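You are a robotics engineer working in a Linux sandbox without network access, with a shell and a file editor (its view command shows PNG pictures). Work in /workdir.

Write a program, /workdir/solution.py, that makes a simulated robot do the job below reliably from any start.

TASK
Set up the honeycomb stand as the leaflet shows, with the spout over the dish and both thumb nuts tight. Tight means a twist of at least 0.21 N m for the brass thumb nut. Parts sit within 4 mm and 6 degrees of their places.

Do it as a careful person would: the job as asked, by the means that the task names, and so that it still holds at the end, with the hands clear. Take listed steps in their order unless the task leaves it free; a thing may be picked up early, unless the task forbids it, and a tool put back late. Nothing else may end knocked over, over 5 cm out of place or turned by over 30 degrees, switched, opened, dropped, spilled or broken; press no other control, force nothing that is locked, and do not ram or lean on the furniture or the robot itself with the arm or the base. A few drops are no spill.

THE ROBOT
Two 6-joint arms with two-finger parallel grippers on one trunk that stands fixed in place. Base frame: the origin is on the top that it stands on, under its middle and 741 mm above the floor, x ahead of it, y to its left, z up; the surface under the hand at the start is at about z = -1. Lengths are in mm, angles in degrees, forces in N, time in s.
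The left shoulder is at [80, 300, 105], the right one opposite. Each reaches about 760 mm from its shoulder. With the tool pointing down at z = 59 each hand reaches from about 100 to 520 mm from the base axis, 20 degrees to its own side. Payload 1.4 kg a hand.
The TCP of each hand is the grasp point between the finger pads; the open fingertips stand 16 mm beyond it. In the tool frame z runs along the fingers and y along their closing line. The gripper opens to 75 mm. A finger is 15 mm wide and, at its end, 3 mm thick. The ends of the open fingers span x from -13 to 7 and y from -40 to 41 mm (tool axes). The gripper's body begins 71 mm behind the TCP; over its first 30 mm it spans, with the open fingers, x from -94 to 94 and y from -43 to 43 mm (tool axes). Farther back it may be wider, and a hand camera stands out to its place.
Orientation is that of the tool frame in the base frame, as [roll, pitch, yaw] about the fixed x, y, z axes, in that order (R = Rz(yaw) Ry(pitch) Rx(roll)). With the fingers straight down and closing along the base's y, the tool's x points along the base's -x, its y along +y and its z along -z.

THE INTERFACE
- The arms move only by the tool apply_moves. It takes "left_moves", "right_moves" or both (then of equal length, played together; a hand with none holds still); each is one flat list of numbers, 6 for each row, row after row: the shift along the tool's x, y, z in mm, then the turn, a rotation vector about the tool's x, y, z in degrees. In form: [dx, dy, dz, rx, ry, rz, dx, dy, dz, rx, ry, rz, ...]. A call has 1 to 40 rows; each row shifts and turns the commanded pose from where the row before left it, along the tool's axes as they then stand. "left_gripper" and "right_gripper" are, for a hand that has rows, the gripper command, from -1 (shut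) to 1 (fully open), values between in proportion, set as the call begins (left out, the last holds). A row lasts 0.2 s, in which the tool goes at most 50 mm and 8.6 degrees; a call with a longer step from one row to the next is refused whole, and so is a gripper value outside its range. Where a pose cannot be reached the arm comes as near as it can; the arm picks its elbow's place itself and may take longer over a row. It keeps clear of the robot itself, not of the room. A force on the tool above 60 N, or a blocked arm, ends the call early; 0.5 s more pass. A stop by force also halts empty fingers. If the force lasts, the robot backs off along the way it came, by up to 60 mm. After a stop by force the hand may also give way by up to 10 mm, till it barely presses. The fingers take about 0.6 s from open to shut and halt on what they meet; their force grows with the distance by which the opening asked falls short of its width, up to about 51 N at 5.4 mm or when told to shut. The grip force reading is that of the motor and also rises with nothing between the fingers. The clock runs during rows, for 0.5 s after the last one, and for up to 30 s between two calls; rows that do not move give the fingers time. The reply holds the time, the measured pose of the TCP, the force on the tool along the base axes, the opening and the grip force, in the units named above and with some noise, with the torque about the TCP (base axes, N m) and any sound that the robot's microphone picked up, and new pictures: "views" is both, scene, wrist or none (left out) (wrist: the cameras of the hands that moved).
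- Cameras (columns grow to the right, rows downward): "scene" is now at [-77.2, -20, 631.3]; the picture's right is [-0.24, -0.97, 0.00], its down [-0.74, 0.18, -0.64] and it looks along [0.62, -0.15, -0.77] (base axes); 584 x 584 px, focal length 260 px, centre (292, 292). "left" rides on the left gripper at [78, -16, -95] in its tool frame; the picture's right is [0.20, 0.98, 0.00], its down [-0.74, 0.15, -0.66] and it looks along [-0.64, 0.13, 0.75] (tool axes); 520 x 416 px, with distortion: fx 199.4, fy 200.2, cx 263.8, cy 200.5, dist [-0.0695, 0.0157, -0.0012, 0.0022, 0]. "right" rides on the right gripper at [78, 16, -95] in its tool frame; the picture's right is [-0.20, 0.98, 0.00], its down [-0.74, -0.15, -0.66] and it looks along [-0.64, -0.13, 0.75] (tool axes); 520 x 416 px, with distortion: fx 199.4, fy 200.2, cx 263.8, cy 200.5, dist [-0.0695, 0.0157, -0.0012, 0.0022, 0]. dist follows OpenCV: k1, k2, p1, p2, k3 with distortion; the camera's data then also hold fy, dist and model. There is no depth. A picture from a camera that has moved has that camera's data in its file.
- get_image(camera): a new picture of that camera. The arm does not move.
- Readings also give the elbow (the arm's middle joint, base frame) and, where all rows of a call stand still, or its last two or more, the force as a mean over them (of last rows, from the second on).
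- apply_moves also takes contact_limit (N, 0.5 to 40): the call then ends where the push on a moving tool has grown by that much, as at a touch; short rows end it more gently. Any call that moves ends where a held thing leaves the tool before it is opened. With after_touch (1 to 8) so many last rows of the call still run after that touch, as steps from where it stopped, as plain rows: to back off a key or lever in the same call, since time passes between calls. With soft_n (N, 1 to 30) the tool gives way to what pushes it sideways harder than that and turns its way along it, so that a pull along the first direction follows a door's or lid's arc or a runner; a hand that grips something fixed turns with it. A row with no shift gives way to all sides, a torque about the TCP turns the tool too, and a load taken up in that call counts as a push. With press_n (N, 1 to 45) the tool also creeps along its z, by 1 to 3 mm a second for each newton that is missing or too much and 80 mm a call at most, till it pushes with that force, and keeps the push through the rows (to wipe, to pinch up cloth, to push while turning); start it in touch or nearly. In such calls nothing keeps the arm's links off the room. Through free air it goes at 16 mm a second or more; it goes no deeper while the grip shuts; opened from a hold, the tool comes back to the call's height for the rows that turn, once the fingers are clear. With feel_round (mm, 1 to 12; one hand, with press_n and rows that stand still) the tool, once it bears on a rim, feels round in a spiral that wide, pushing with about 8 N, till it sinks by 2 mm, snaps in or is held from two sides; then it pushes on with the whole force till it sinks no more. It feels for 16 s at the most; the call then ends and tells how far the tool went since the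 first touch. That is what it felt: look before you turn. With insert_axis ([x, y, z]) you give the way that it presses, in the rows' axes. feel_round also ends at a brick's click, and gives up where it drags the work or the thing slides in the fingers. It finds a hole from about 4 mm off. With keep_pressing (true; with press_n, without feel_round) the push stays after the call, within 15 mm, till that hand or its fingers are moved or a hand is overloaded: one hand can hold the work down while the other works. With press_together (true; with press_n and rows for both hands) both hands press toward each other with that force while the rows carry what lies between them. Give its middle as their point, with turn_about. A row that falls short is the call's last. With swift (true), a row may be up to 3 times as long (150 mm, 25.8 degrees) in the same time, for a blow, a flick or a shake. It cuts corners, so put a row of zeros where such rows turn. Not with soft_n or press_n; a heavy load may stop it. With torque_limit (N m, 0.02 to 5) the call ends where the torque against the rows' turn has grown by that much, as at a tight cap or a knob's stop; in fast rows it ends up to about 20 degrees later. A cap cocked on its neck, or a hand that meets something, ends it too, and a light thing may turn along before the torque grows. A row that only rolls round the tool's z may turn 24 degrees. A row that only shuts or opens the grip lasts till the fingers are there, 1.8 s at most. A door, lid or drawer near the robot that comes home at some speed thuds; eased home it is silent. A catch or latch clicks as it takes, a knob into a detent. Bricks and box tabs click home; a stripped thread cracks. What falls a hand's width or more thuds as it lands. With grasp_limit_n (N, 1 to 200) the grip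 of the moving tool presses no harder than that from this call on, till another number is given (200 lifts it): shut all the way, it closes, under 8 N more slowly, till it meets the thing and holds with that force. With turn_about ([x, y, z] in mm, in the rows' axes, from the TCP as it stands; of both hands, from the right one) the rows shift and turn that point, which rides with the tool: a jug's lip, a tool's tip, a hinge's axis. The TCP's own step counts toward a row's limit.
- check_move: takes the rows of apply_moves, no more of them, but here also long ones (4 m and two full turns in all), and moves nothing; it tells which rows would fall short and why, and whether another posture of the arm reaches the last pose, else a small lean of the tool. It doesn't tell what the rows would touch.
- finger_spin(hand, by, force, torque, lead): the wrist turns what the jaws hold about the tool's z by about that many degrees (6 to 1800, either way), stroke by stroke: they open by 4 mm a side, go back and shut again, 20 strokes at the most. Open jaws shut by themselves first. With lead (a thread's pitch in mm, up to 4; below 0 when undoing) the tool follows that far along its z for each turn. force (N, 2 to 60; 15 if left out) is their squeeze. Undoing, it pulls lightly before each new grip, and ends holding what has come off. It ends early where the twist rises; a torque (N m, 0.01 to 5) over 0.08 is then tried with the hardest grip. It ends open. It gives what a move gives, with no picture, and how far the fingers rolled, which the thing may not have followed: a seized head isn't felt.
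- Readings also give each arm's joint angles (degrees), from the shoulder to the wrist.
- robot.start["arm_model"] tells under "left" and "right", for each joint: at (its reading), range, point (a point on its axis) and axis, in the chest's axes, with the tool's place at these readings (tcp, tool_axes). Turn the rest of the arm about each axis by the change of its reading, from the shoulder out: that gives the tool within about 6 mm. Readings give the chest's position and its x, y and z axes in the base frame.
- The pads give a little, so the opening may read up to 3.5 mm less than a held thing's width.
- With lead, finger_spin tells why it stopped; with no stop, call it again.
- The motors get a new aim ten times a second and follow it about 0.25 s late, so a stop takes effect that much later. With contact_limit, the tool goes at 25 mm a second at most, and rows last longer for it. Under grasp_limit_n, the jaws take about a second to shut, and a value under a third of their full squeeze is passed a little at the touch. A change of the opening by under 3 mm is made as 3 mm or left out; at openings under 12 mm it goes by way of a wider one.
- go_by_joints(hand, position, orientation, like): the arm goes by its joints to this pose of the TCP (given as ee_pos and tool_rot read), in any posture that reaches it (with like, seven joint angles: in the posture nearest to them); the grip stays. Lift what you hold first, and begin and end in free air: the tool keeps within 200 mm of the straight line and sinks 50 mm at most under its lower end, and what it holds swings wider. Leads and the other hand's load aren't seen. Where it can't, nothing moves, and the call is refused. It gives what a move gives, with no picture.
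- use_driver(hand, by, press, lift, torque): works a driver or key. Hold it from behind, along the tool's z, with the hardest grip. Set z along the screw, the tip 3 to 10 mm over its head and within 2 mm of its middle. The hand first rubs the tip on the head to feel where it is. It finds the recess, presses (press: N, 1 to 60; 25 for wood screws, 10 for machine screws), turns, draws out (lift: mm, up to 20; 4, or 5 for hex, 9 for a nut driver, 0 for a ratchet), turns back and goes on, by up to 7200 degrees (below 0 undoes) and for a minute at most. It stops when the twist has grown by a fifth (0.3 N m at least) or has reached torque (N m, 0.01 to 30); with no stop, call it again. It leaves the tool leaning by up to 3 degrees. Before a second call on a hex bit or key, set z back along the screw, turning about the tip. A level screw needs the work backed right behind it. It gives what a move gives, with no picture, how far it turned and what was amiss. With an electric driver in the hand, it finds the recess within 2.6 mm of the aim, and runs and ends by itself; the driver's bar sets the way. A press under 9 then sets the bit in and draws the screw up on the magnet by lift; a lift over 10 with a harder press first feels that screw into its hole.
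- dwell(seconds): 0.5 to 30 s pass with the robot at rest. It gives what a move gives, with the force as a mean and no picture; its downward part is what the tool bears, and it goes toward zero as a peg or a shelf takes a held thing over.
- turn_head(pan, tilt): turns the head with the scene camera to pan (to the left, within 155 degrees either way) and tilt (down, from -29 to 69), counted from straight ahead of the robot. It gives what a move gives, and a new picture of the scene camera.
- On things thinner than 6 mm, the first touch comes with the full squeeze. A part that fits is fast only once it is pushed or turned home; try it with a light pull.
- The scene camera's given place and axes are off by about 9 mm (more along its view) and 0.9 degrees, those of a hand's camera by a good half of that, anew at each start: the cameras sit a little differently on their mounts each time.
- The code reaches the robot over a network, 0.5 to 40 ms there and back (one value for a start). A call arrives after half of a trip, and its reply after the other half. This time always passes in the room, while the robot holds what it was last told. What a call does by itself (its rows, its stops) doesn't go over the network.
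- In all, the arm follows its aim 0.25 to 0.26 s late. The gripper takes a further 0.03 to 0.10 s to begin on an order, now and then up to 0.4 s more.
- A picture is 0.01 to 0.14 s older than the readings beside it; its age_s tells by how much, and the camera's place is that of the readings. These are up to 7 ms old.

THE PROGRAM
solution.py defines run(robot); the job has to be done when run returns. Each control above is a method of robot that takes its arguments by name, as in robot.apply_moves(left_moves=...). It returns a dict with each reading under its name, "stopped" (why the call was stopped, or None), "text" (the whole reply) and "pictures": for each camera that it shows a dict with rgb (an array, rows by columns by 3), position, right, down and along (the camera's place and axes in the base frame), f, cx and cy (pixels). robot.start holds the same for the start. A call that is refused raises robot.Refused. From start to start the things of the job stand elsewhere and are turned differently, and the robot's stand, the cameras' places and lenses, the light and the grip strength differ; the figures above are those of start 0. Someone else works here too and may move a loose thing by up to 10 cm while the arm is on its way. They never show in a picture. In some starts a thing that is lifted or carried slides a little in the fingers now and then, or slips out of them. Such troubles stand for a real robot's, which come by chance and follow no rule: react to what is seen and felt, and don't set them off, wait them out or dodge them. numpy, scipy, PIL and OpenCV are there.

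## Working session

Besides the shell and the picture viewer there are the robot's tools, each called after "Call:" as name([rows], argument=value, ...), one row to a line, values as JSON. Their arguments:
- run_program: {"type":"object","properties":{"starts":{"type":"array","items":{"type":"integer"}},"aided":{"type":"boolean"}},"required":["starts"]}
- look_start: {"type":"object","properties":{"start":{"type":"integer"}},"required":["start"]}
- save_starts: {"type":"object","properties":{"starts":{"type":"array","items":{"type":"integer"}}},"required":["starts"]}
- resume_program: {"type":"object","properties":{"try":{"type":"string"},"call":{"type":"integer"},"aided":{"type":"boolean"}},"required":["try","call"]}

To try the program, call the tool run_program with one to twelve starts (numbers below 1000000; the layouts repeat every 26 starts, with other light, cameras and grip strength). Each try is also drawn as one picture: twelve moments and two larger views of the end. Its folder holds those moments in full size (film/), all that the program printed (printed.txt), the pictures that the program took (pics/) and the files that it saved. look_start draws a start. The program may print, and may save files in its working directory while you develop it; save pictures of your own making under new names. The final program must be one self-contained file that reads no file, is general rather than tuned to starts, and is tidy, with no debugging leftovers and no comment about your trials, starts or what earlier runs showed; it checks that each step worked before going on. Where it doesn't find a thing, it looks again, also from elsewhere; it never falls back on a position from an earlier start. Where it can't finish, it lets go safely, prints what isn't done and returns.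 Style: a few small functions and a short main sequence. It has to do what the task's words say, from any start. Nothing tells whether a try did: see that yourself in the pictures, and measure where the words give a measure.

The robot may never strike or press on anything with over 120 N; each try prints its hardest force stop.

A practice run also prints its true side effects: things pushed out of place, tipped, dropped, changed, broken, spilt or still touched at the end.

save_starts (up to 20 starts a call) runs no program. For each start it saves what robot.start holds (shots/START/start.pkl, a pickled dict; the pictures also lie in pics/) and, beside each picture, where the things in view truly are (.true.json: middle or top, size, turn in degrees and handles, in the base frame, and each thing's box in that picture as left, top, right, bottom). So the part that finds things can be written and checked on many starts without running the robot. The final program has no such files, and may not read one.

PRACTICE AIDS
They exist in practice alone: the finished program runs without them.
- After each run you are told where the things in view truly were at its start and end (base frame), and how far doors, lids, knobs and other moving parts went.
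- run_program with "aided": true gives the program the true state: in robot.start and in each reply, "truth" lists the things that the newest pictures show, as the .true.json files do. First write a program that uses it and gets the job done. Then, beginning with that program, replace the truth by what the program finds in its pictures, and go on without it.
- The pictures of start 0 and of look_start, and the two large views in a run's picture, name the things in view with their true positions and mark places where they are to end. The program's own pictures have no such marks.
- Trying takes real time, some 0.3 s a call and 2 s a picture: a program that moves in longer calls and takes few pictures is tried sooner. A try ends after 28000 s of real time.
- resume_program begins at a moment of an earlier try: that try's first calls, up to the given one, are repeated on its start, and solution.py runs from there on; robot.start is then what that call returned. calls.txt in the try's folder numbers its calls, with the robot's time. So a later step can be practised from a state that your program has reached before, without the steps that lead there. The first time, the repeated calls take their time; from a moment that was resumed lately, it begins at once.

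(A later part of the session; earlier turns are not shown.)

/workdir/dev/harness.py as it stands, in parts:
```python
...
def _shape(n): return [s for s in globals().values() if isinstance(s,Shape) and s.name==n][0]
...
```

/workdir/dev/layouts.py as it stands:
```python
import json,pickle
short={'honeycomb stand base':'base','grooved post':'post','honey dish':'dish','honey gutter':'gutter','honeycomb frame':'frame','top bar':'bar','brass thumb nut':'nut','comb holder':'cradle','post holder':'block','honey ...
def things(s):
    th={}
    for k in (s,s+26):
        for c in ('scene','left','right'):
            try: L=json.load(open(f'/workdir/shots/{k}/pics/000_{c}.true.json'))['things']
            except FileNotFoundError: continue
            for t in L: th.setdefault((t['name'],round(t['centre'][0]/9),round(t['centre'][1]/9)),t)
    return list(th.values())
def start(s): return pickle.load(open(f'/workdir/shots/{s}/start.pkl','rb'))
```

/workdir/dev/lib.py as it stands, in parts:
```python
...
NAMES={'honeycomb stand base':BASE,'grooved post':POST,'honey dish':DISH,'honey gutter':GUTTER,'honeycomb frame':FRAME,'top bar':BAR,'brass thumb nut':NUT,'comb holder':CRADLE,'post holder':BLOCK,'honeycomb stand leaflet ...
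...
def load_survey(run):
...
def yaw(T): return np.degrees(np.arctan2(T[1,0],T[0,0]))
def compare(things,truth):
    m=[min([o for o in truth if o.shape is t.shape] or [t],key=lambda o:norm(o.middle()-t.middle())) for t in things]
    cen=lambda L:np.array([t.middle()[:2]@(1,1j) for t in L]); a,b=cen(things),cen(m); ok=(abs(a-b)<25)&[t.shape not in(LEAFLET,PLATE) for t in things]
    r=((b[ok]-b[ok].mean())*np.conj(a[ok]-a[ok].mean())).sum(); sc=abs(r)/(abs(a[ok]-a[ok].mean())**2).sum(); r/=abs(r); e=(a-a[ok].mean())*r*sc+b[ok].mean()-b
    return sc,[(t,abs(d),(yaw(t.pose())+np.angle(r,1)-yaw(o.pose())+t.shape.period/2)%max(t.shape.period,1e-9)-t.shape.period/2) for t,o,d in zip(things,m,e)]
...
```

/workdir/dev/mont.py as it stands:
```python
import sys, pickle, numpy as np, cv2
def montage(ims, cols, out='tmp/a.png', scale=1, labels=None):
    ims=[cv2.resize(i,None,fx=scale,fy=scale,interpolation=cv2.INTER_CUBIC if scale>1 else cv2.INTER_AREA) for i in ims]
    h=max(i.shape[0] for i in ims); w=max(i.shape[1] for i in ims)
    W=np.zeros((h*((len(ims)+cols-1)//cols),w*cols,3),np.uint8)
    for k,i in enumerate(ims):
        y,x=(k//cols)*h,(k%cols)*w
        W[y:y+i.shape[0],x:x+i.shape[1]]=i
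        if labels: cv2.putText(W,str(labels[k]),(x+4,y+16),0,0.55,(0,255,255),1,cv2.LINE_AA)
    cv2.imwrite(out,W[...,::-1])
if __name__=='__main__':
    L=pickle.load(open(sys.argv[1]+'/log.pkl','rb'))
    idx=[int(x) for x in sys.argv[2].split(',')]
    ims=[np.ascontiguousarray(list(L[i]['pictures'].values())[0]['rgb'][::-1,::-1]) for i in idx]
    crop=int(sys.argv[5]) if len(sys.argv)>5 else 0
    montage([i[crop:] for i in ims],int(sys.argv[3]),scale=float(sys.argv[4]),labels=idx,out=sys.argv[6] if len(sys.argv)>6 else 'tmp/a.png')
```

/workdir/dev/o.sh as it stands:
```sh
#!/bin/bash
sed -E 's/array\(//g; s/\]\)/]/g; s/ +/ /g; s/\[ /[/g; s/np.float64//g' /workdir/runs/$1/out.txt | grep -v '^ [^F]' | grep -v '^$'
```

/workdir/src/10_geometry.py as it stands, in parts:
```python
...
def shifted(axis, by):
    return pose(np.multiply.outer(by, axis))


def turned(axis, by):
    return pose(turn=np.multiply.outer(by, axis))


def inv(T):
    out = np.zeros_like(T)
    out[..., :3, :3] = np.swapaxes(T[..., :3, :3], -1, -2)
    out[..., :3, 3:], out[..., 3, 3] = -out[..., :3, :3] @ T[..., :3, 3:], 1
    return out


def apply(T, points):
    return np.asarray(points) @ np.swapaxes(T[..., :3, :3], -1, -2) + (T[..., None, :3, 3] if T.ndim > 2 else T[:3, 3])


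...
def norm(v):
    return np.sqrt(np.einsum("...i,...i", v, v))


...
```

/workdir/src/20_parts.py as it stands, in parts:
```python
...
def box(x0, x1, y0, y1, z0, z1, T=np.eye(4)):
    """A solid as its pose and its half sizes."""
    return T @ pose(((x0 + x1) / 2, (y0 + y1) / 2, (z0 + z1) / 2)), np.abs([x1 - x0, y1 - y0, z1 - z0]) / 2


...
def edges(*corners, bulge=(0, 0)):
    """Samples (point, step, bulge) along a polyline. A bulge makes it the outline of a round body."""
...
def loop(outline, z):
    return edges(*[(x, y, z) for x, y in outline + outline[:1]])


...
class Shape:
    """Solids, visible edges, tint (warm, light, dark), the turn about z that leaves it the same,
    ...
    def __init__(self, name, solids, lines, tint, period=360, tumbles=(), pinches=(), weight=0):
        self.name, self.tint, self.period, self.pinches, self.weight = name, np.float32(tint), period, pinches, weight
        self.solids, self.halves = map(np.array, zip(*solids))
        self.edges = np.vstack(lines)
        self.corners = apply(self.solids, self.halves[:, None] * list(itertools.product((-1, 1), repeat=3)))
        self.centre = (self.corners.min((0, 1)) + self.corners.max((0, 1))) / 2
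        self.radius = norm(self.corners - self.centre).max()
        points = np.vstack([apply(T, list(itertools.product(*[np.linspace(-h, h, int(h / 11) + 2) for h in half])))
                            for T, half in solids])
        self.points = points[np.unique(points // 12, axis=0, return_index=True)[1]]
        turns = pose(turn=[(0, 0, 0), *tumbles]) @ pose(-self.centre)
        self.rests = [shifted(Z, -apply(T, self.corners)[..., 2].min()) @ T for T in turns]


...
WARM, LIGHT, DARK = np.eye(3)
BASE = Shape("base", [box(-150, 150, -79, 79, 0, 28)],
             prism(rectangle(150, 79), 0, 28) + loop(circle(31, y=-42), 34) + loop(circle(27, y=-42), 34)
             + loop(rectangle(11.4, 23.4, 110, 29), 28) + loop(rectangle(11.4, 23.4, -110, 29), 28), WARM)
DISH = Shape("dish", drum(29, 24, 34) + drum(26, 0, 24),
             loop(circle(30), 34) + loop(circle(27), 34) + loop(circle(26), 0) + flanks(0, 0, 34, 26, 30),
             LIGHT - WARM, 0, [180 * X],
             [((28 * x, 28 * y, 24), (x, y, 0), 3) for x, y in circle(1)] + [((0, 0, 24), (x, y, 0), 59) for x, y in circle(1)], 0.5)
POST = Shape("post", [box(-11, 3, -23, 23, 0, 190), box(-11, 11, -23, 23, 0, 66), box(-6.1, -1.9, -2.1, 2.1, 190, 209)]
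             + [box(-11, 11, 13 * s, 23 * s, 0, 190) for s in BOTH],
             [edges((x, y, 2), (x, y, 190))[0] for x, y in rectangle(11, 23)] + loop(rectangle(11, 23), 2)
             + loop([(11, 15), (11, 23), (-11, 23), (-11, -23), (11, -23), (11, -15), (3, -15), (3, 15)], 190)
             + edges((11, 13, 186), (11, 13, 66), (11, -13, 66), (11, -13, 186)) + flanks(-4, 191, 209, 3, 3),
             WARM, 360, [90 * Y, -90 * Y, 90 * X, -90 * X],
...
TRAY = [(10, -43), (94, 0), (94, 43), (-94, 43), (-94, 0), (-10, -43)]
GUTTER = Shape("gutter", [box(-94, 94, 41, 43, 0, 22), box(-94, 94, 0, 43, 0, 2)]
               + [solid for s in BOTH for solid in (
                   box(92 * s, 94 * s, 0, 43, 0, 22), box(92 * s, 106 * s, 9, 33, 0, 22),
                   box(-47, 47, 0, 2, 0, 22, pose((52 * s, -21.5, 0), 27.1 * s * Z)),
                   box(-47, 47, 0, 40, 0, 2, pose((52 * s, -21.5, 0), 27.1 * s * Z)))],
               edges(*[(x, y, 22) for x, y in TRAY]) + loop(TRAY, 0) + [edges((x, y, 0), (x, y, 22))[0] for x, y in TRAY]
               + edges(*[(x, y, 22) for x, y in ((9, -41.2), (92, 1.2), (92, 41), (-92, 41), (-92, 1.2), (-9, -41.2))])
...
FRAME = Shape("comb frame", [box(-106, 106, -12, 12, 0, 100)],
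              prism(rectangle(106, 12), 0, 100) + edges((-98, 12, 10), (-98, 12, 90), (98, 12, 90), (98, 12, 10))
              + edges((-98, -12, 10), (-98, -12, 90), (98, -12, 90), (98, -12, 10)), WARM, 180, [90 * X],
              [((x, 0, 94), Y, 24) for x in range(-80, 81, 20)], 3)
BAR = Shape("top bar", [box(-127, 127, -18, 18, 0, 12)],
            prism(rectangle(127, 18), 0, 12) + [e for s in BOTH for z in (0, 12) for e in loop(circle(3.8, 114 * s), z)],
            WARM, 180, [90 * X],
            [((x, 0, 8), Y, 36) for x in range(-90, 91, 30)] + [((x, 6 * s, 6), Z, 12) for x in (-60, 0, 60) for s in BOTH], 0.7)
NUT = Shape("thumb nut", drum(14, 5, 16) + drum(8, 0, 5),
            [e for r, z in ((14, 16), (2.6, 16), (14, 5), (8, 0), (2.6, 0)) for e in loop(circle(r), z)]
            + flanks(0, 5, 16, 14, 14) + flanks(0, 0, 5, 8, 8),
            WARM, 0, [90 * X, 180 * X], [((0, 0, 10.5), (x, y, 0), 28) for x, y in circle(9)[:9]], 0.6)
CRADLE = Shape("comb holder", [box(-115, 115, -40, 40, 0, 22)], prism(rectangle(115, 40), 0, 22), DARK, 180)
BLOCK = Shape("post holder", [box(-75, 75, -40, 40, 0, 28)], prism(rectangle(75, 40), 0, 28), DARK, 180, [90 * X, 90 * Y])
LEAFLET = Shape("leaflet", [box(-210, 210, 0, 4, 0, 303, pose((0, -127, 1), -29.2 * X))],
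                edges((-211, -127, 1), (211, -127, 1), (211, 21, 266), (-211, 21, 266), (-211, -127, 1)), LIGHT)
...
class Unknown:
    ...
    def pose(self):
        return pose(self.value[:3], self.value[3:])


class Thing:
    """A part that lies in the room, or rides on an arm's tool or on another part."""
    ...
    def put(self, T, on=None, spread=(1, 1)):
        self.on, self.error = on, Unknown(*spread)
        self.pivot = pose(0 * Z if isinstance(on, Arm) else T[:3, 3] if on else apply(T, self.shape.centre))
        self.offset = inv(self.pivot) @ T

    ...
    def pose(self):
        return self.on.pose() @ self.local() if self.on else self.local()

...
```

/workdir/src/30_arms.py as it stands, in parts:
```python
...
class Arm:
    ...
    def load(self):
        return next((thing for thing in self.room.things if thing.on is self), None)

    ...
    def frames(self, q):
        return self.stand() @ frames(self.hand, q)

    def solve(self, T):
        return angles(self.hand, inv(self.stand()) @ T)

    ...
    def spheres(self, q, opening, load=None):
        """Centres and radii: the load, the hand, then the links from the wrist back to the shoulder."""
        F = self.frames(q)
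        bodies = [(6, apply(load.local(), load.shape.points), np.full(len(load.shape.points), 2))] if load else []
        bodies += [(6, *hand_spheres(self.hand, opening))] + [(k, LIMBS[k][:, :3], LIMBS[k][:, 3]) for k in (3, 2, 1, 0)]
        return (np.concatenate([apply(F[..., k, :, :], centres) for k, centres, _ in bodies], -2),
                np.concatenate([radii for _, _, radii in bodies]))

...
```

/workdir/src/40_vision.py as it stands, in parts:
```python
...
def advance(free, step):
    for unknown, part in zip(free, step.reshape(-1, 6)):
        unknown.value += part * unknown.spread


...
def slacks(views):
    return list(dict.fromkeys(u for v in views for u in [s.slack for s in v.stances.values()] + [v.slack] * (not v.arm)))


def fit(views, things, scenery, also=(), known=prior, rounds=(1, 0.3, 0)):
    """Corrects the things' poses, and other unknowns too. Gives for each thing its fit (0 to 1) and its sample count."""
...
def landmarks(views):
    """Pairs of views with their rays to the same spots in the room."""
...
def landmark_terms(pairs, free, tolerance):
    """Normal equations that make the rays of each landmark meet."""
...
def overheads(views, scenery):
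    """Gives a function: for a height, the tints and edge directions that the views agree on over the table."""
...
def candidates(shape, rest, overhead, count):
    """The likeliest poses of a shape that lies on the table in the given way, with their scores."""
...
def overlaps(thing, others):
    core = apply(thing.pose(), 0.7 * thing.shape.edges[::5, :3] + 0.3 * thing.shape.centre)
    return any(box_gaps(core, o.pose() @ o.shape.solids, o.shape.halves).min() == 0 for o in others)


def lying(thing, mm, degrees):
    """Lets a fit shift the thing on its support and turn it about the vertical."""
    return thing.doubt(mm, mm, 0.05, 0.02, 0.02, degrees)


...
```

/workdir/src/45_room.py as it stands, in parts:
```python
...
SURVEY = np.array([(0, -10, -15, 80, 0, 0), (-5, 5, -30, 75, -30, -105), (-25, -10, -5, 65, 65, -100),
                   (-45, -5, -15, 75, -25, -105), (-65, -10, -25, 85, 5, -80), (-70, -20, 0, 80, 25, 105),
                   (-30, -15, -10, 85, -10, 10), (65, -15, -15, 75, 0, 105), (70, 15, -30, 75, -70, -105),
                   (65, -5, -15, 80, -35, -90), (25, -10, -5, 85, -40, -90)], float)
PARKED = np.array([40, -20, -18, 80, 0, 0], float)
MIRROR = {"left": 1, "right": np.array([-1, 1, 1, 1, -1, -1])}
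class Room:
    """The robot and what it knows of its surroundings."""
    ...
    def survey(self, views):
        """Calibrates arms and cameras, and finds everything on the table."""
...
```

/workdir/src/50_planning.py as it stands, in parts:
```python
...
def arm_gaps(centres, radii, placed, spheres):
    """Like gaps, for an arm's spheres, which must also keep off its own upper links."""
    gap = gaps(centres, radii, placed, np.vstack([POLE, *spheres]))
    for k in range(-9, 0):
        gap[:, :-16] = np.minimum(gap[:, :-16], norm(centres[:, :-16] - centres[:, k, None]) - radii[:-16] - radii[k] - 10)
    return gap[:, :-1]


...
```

View /workdir/tmp/v.png

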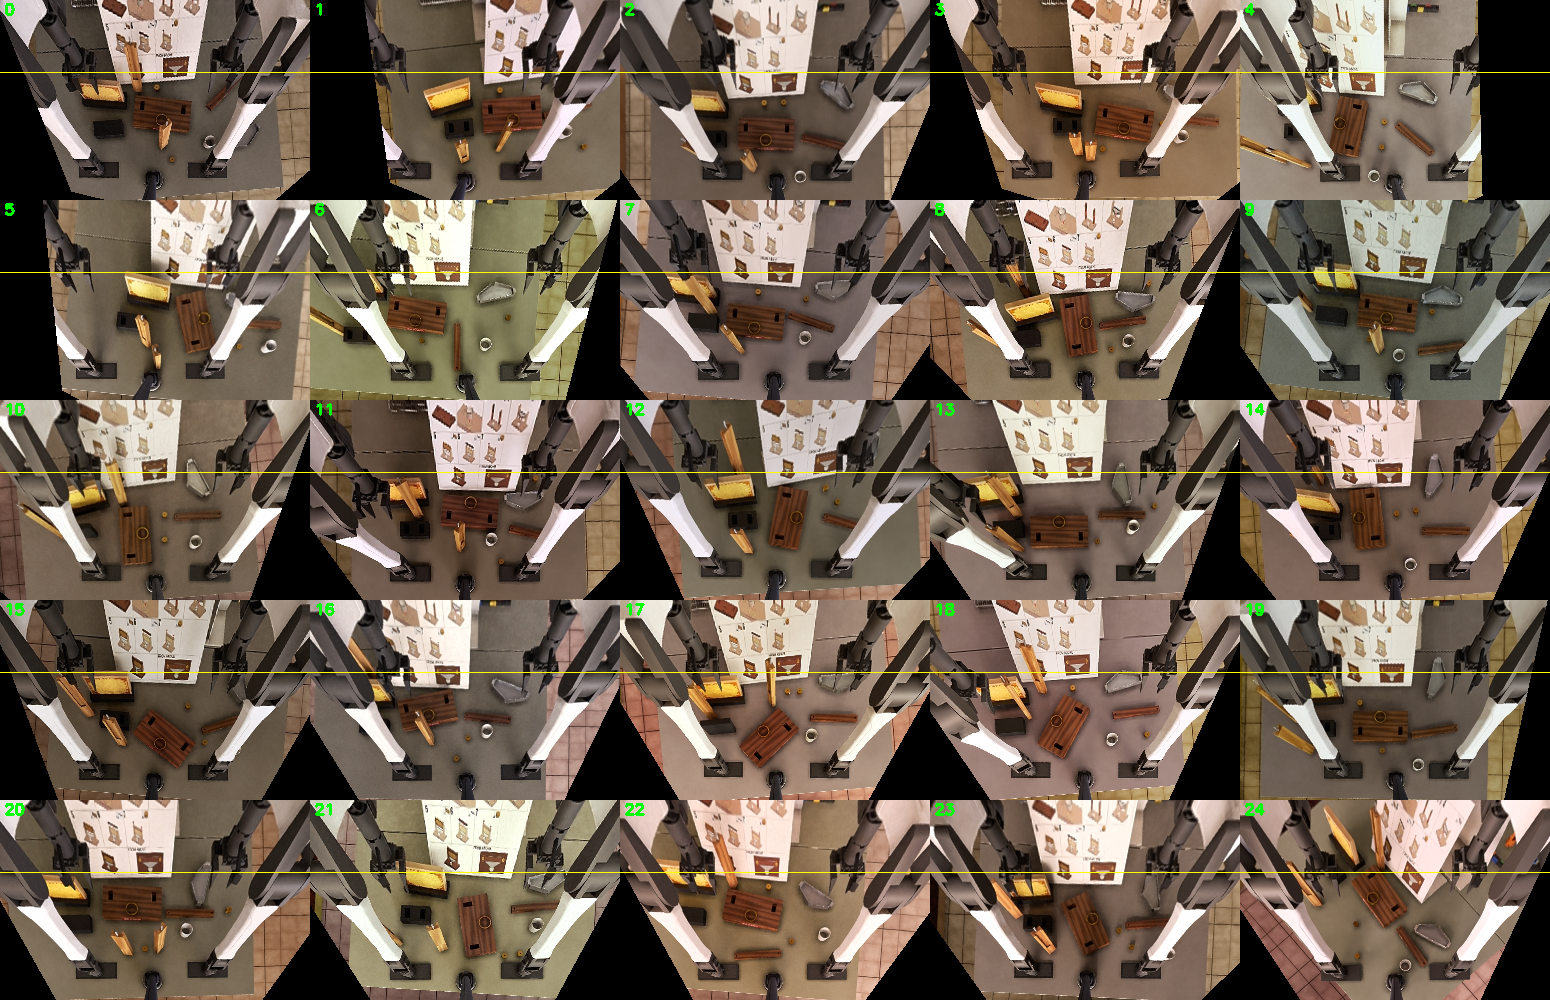

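```bash
cd /workdir && cat > tmp/a.py <<'E'
exec(open('dev/lib.py').read())
room=Room(types.SimpleNamespace(start=layouts.start(0))); L,R=room.arms
P=[PARKED,*SURVEY,PARKED]
for other in (PARKED,SURVEY[-1]):
  B=np.c_[R.spheres(other*MIRROR['right'],75)]
  for a,b in zip(P,P[1:]):
    c,r=L.spheres(np.linspace(a,b,30),75); print(round((c[:,:-7,2]-r[:-7]).min()),round(arm_gaps(c,r,[],[B]).min()),end=' | ')
  print()
print(frames('left',PARKED)[6,:3,3])
E
python3 tmp/a.py; cat tmp/det.py | head -30
```

```text
285 50 | 281 50 | 285 50 | 270 50 | 313 50 | 276 50 | 256 50 | 271 50 | 293 50 | 311 50 | 286 50 | 284 50 | 
285 50 | 281 50 | 285 50 | 270 50 | 313 50 | 276 50 | 256 50 | 271 50 | 293 50 | 311 50 | 286 50 | 284 50 | 
[239.97 451.01 357.74]
exec(open('dev/lib.py').read())
def yaw(T): return np.degrees(np.arctan2(T[1,0],T[0,0]))
for run in sys.argv[1:]:
    arms,head,views,truth=load_survey(run); t0=time.time()
    pairs=landmarks(views)
    free=[u for a in arms for u in(a.foot,a.offsets,a.mount)]+[head]+slacks(views)
    for tol in (20,12,8,5,3,2,1.4,1,1,.8): advance(free,np.linalg.solve(*landmark_terms(pairs,free,tol)))
    things=[]; info=[]; plates=[Thing(PLATE,a.seat) for a in arms]
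    for group in ([(LEAFLET,5),(LEAFLET,5),(BASE,3),(FRAME,3)],[(BLOCK,4),(POST,12)],[(POST,12)],[(BAR,3),(GUTTER,8),(DISH,4),(NUT,4),(NUT,6)]):
        ov=overheads(views,things+plates)
        for sh,n in group:
            DEBUG.clear(); th,q=search(sh,sh.rests if sh is BLOCK else [shifted(Z,6*(sh is FRAME))],views,ov,things+plates,n)
            if th is None: print('none',sh.name); continue
            things.append(th); k=[d[2] for d in DEBUG].index(th)
            others=[d[1] for d in DEBUG if not any(o.shape is sh and norm((o.pose()-d[2].pose())[:3,3])<20 and (sh.period==0 or abs((yaw(o.pose())-yaw(d[2].pose())+sh.period/2)%sh.period-sh.period/2)<6) for o in truth)]
            info.append(f'#{k} s{DEBUG[k][0]:.2f} q{q:.2f}/{max(others,default=0):.2f}')
            if sh is FRAME: things.append(Thing(CRADLE,shifted(Z,-6)@th.pose())); info.append('')
        if len(group)>1 and group[0][0] is not BLOCK:
            Q,N=fit(views,[lying(t,5,1 if t.shape is not POST else 3) for t in things if t.shape is not LEAFLET],things,free,lambda f:landmark_terms(pairs,f,.8),(0.16,0.16,0,0))
    m=[min([o for o in truth if o.shape is t.shape] or [t],key=lambda o:norm((o.pose()-t.pose())[:3,3])) for t in things]
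    cen=lambda L:np.array([apply(t.pose(),t.shape.centre)[:2]@(1,1j) for t in L]); a,b=cen(things),cen(m); ok=(abs(a-b)<25)&[t.shape is not LEAFLET for t in things]
    r=((b[ok]-b[ok].mean())*np.conj(a[ok]-a[ok].mean())).sum(); sc=abs(r)/(abs(a[ok]-a[ok].mean())**2).sum(); r/=abs(r); e=(a-a[ok].mean())*r+b[ok].mean()-b
    print(run[9:],f'{time.time()-t0:.0f}s sc{sc:.4f}',' | '.join(f"{t.shape.name[-4:]} {abs(d):.1f},{(yaw(t.pose())+np.angle(r,1)-yaw(o.pose())+t.shape.period/2)%max(t.shape.period,1e-9)-t.shape.period/2:.0f} {i}" for t,o,d,i in zip(things,m,e,info) if os.environ.get('ALL') or abs(d)>2 or t.shape in(POST,GUTTER,LEAFLET)),flush=True)
    pickle.dump(([u.value for u in free],[(t.shape.name,t.pose()) for t in things]),open('tmp/det_'+run[9:]+'.pkl','wb'))
```

```bash
cd /workdir && python3 - <<'E'
p='src/20_parts.py'; s=open(p).read()
s=s.replace("loop(TRAY, 0) + [edges((x, y, 0), (x, y, 22))[0]","loop(TRAY, 2) + [edges((x, y, 2), (x, y, 22))[0]")
a=s.index('LEAFLET = Shape'); b=s.index('PLATE = ')
s=s[:a]+'''LEAFLET = Shape("leaflet", [box(-210, 210, -4, 0, 0, 303, pose((0, y, 1), lean * X)) for y, lean in ((127, 29.2), (-169, -29.2))],
                edges((-211, 127, 1), (211, 127, 1), (211, -21, 266), (-211, -21, 266), (-211, 127, 1)), LIGHT, 180)
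'''+s[b:]
s=s.replace("CRADLE = Shape","FRAME.rests.append(shifted(Z, 6))\nCRADLE = Shape")
s=s.replace("turns = pose(turn=[(0, 0, 0), *tumbles]) @ pose(-self.centre)","turns = pose(turn=[(0, 0, 0), *tumbles]) @ pose(-self.centre)")
open(p,'w').write(s)
E
cat > tmp/det.py <<'E'
exec(open('dev/lib.py').read())
for run in sys.argv[1:]:
    room,views,truth=load_survey(run); t0=time.time(); self=room
    pairs = landmarks(views); out=[]
    free = [u for arm in self.arms for u in (arm.foot, arm.offsets, arm.mount)] + [self.head] + slacks(views)
    for tolerance in (20, 12, 8, 5, 3, 2, 1.4, 1, 1, 0.8): advance(free, np.linalg.solve(*landmark_terms(pairs, free, tolerance)))
    for group in ([LEAFLET,BASE,FRAME],[BLOCK,POST,POST,BAR,GUTTER,DISH,NUT,NUT]):
        for shape in group:
            ov=overheads(views,self.things); res=[]
            for r,rest in enumerate(shape.rests):
                for k,(score,T) in enumerate(candidates(shape,rest,ov,16 if r==0 and shape is POST else 6 if r==0 else 3)):
                    t=lying(Thing(shape,T),4,min(450/norm((apply(rest,shape.corners))[...,:2]).max(),20))
                    if not overlaps(t,self.things):
                        q,n=fit(views,[t],self.things); res.append((q[0],score,r,k,n[0],t))
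            best=max(res,key=lambda x:x[0]+.3*x[1]+.05*(x[2]==0 and shape is not FRAME)); self.things.append(best[-1]); out.append((shape.name,best[-1].pose(),[(*x[:5],x[5].pose()) for x in res]))
            if shape is FRAME: self.things.append(Thing(CRADLE, shifted(Z, -6) @ best[-1].pose()))
        fit(views, [lying(thing, 5, 3 if thing.shape is POST else 1) for thing in self.things[3:]], self.things, free, lambda unknowns: landmark_terms(pairs, unknowns, 0.8), (0.16, 0.16, 0, 0))
    sc,c=compare(self.things[2:],truth); pickle.dump((out,[(t.shape.name,d,a) for t,d,a in c]),open(f'tmp/det_{run}.pkl','wb'))
    print(run,f'{time.time()-t0:.0f}s',[(t.shape.name,round(d),round(a)) for t,d,a in c if (d>3 or abs(a)>4) and t.shape is not LEAFLET],flush=True)
E
rm tmp/det_start*.pkl; ls runs | grep -E '^(008|009|010|013)' | xargs -P2 -n7 python3 tmp/det.py > tmp/o1.txt 2>&1; cat tmp/o1.txt
```

```text
Still running in the background as job /tmp/bash_jobs.1000/a7c6754409bc (pid 4767).
```

```bash
cd /workdir && cat tmp/o1.txt; cat > tmp/a.py <<'E'
exec(open('dev/lib.py').read())
import collections
S=collections.defaultdict(list)
for f in sorted(glob.glob('tmp/det_0*.pkl')):
    out,c=pickle.load(open(f,'rb'))
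    for name,T,res in out:
        sh=NAMES.get(name) or _shape(name); cen=lambda T:apply(T,sh.centre)[:2]; same=[o[1] for o in out if o[0]==name]
        me=[r for r in res if np.allclose(r[5],T)][0]
        far=[r for r in res if min(norm(cen(r[5])-cen(U)) for U in same)>25]; near=[r for r in res if norm(cen(r[5])-cen(T))<25]
        flip=[r[0] for r in near if r[2]==me[2] and sh.period==360 and np.cos(np.radians(yaw(r[5])-yaw(T)))<.5]; rest=[r[0] for r in near if r[2]!=me[2]]
        S[name].append((me[0],me[1],me[2],me[3],me[4],max([r[0] for r in far],default=0),max(flip,default=0)/me[0],max(rest,default=0)/me[0],f[8:-4]))
for n,l in S.items():
    a=np.array([x[:8] for x in l]); print(n,'q',np.sort(a[:,0])[[0,1,2,len(a)//2]],'score',np.sort(a[:,1])[[0,len(a)//2]],'rests',collections.Counter(a[:,2].astype(int).tolist()),'rank',np.sort(a[:,3])[-3:],'n',a[:,4].min(),'false',np.sort(a[:,5])[[len(a)//2,-2,-1]],'flip',np.sort(a[:,6])[-3:],'rest',np.sort(a[:,7])[-3:],l[a[:,0].argmin()][-1])
E
python3 tmp/a.py
```

```text
009_start12 46s []
008_start0 48s []
009_start13 47s []
008_start2 45s []
009_start19 45s [('post', 1, -178)]
008_start27 47s []
008_start29 46s []
009_start22 48s []
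008_start31 47s []
009_start24 50s []
008_start4 50s []
009_start33 50s []
009_start36 48s []
009_start11 52s []
009_start43 48s []
010_start9 51s []
009_start57 46s []
013_start14 50s []
009_start6 47s []
013_start2 46s []
009_start8 48s []
013_start21 49s []
010_start0 60s []
013_start5 58s []
010_start3 49s []
013_start7 49s []
010_start7 48s []
013_start8 48s []
leaflet q [0.25 0.27 0.29 0.49] score [0.57 0.66] rests Counter({0: 28}) rank [3. 3. 3.] n 2229.0 false [0.29 0.4  0.41] flip [0. 0. 0.] rest [0. 0. 0.] 009_start19
base q [0.18 0.19 0.19 0.32] score [0.7  0.84] rests Counter({0: 28}) rank [0. 0. 0.] n 3391.0 false [0.16 0.21 0.21] flip [0.67 0.68 0.7 ] rest [0. 0. 0.] 009_start19
comb frame q [0.22 0.24 0.28 0.35] score [0.61 0.72] rests Counter({2: 22, 0: 6}) rank [0. 0. 0.] n 1458.0 false [0.19 0.31 0.33] flip [0. 0. 0.] rest [0.98 0.99 1.01] 009_start57
post holder q [0.21 0.22 0.23 0.41] score [0.59 0.78] rests Counter({0: 26, 1: 2}) rank [0. 0. 0.] n 533.0 false [0.2  0.26 0.27] flip [0. 0. 0.] rest [0.   0.3  0.38] 009_start8
post q [0.26 0.28 0.29 0.41] score [0.24 0.41] rests Counter({0: 56}) rank [ 4.  4. 12.] n 533.0 false [0.18 0.31 0.33] flip [0.98 0.98 0.99] rest [0.   0.12 0.12] 010_start3
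top bar q [0.24 0.26 0.27 0.34] score [0.55 0.85] rests Counter({0: 28}) rank [0. 0. 0.] n 869.0 false [0.25 0.34 0.35] flip [0. 0. 0.] rest [0.   0.34 0.53] 010_start3
gutter q [0.25 0.27 0.27 0.33] score [0.35 0.44] rests Counter({0: 28}) rank [0. 0. 0.] n 1349.0 false [0.16 0.19 0.26] flip [0.   0.   0.45] rest [0.86 0.86 1.02] 008_start4
dish q [0.21 0.23 0.24 0.34] score [0.43 0.6 ] rests Counter({0: 28}) rank [0. 0. 0.] n 294.0 false [0.1  0.17 0.18] flip [0. 0. 0.] rest [0. 0. 0.] 009_start36
thumb nut q [0.17 0.18 0.21 0.29] score [0.7  0.95] rests Counter({0: 56}) rank [1. 1. 1.] n 94.0 false [0.05 0.12 0.12] flip [0. 0. 0.] rest [0.75 0.94 0.95] 009_start8
```

```bash
cd /workdir && cat > tmp/a.py <<'E'
exec(open('dev/lib.py').read())
for f in sorted(glob.glob('runs/013*/fit_*.pkl')):
    room,views,things,tr,res=pickle.load(open(f,'rb')); t=things[0]
    if t.on is None and t.shape in (POST,NUT,GUTTER,DISH):
        T=t.pose(); c=pose(t.shape.centre); out=[]
        for turn in (0*Z,*180*np.eye(3)):
            t.put(T@c@pose(turn=turn)@inv(c)); q,n=fit(views,[lying(t,3,3)],room.things); out.append((round(q[0],2),int(n[0])))
        print(f[5:-4],t.shape.name,*out)
E
python3 tmp/a.py | sed 's/np.float64//g'
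```

```text
013_start14/fit_58_0 dish ((0.33), 136) ((0.28), 98) ((0.28), 100) ((0.32), 136)
013_start14/fit_78_0 post ((0.45), 274) ((0.4), 295) ((0.38), 210) ((0.46), 210)
013_start2/fit_58_0 dish ((0.34), 137) ((0.32), 101) ((0.32), 102) ((0.34), 137)
013_start2/fit_76_0 post ((0.62), 156) ((0.5), 127) ((0.37), 190) ((0.42), 226)
013_start21/fit_58_0 dish ((0.36), 134) ((0.29), 103) ((0.3), 105) ((0.34), 134)
013_start5/fit_105_0 post ((0.5), 217) ((0.45), 209) ((0.45), 276) ((0.46), 298)
013_start5/fit_127_0 gutter ((0.38), 318) ((0.06), 113) ((0.35), 129) ((0.04), 286)
013_start5/fit_211_0 thumb nut ((0.41), 56) ((0.21), 60) ((0.23), 59) ((0.42), 55)
013_start5/fit_58_0 dish ((0.39), 144) ((0.22), 103) ((0.23), 102) ((0.39), 143)
013_start5/fit_83_0 post ((0.63), 310) ((0.6), 295) ((0.57), 223) ((0.62), 227)
013_start7/fit_58_0 dish ((0.36), 141) ((0.24), 109) ((0.23), 108) ((0.35), 142)
013_start7/fit_77_0 post ((0.53), 215) ((0.48), 215) ((0.51), 284) ((0.51), 300)
013_start8/fit_140_0 post ((0.56), 210) ((0.43), 174) ((0.44), 122) ((0.42), 150)
013_start8/fit_173_0 gutter ((0.33), 336) ((0.05), 154) ((0.31), 167) ((0.04), 344)
013_start8/fit_291_0 thumb nut ((0.51), 50) ((0.31), 56) ((0.32), 57) ((0.47), 51)
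013_start8/fit_59_0 dish ((0.36), 137) ((0.19), 104) ((0.2), 104) ((0.36), 137)
013_start8/fit_80_0 post ((0.5), 180) ((0.48), 150) ((0.55), 185) ((0.53), 231)
```

```bash
cd /workdir && cat > tmp/mkroom.py <<'E'
exec(open('dev/lib.py').read())
for run in sys.argv[1:]:
    room,views,truth=load_survey(run); room.survey(views); pickle.dump((room,views,truth),open(f'tmp/room_{run}.pkl','wb'))
E
rm -f tmp/fingers.pkl tmp/measured.pkl tmp/merged.pkl; ls runs | grep -E '^(008|009|010|013)' | xargs -P2 -n7 python3 tmp/mkroom.py; cat > tmp/a.py <<'E'
exec(open('dev/lib.py').read())
E0=POST.edges.copy(); ims=[]
for f in sorted(glob.glob('tmp/room_*.pkl')):
    room,views,truth=pickle.load(open(f,'rb')); sc,c=compare(room.things[2:],truth); out=[]
    for t,d,a in c:
        if t.shape is POST and d<5:
            T=t.pose()@turned(Z,180*(abs(a)>90)); r=[]
            for sel in (E0[:,2]>190.5,(E0[:,2]>189)&(abs(E0[:,1])<16)):
                POST.edges=E0[sel]; qq=[]
                for fl in (0,180):
                    t.put(T@turned(Z,fl)); q,n=fit(views,[lying(t,.4,1)],room.things,rounds=(0,)); qq.append(q[0])
                r.append(f'{qq[0]:.2f}/{qq[1]:.2f} n{n[0]}')
            out.append(' '.join(r)); t.put(T)
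            POST.edges=E0
    print(f[9:-4],' | '.join(out))
E
python3 tmp/a.py
```

```text
008_start0 0.35/0.10 n56 0.38/0.05 n226 | 0.23/0.11 n65 0.29/0.06 n215
008_start2 0.32/0.04 n17 0.36/0.04 n101 | 0.30/0.18 n28 0.32/0.07 n113
008_start27 0.40/0.09 n42 0.36/0.03 n248 | 0.40/0.14 n59 0.29/0.07 n229
008_start29 0.39/0.04 n46 0.45/0.04 n218 | 0.32/0.05 n37 0.39/0.01 n195
008_start31 0.38/0.18 n42 0.28/0.06 n191 | 0.30/0.05 n26 0.36/0.06 n168
008_start4 0.36/0.13 n17 0.25/0.07 n73 | 0.23/0.10 n18 0.29/0.05 n75
009_start11 0.36/0.15 n41 0.32/0.07 n198 | 0.22/0.09 n46 0.33/0.06 n203
009_start12 0.38/0.12 n51 0.34/0.09 n159 | 0.41/0.07 n42 0.42/0.06 n167
009_start13 0.26/0.15 n67 0.32/0.08 n238 | 0.28/0.12 n26 0.38/0.05 n102
009_start19 0.21/0.10 n25 0.29/0.08 n97 | 0.30/0.22 n46 0.20/0.09 n164
009_start22 0.32/0.13 n38 0.25/0.10 n119 | 0.20/0.11 n52 0.23/0.08 n158
009_start24 0.22/0.10 n50 0.23/0.07 n144 | 0.21/0.12 n52 0.18/0.08 n141
009_start33 0.28/0.17 n44 0.25/0.06 n185 | 0.35/0.08 n55 0.40/0.08 n205
009_start36 0.23/0.11 n56 0.28/0.06 n200 | 0.31/0.13 n29 0.28/0.07 n90
009_start43 0.21/0.08 n61 0.22/0.03 n220 | 0.26/0.10 n61 0.30/0.06 n221
009_start57 0.38/0.20 n41 0.31/0.07 n188 | 0.33/0.14 n31 0.28/0.07 n202
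009_start6 0.29/0.14 n41 0.35/0.09 n160
009_start8 0.23/0.11 n41 0.23/0.07 n154 | 0.30/0.16 n60 0.32/0.08 n205
010_start0 0.37/0.10 n55 0.39/0.06 n228 | 0.25/0.12 n66 0.30/0.06 n214
010_start3 0.37/0.02 n40 0.37/0.05 n183 | 0.19/0.03 n37 0.34/0.02 n149
010_start7 0.40/0.11 n58 0.43/0.09 n211 | 0.39/0.16 n41 0.30/0.08 n180
010_start9 0.36/0.09 n46 0.39/0.04 n224 | 0.37/0.15 n39 0.23/0.08 n126
013_start14 0.44/0.25 n40 0.34/0.10 n135 | 0.35/0.09 n43 0.29/0.05 n141
013_start2 0.35/0.05 n17 0.37/0.04 n98 | 0.27/0.17 n28 0.27/0.08 n108
013_start21 0.46/0.11 n51 0.47/0.07 n217 | 0.38/0.19 n56 0.39/0.08 n189
013_start5 0.29/0.17 n42 0.30/0.06 n188 | 0.24/0.08 n26 0.35/0.05 n178
013_start7 0.41/0.11 n59 0.42/0.10 n212 | 0.37/0.18 n41 0.32/0.08 n178
013_start8 0.25/0.15 n41 0.24/0.07 n152 | 0.31/0.17 n61 0.34/0.07 n205
```

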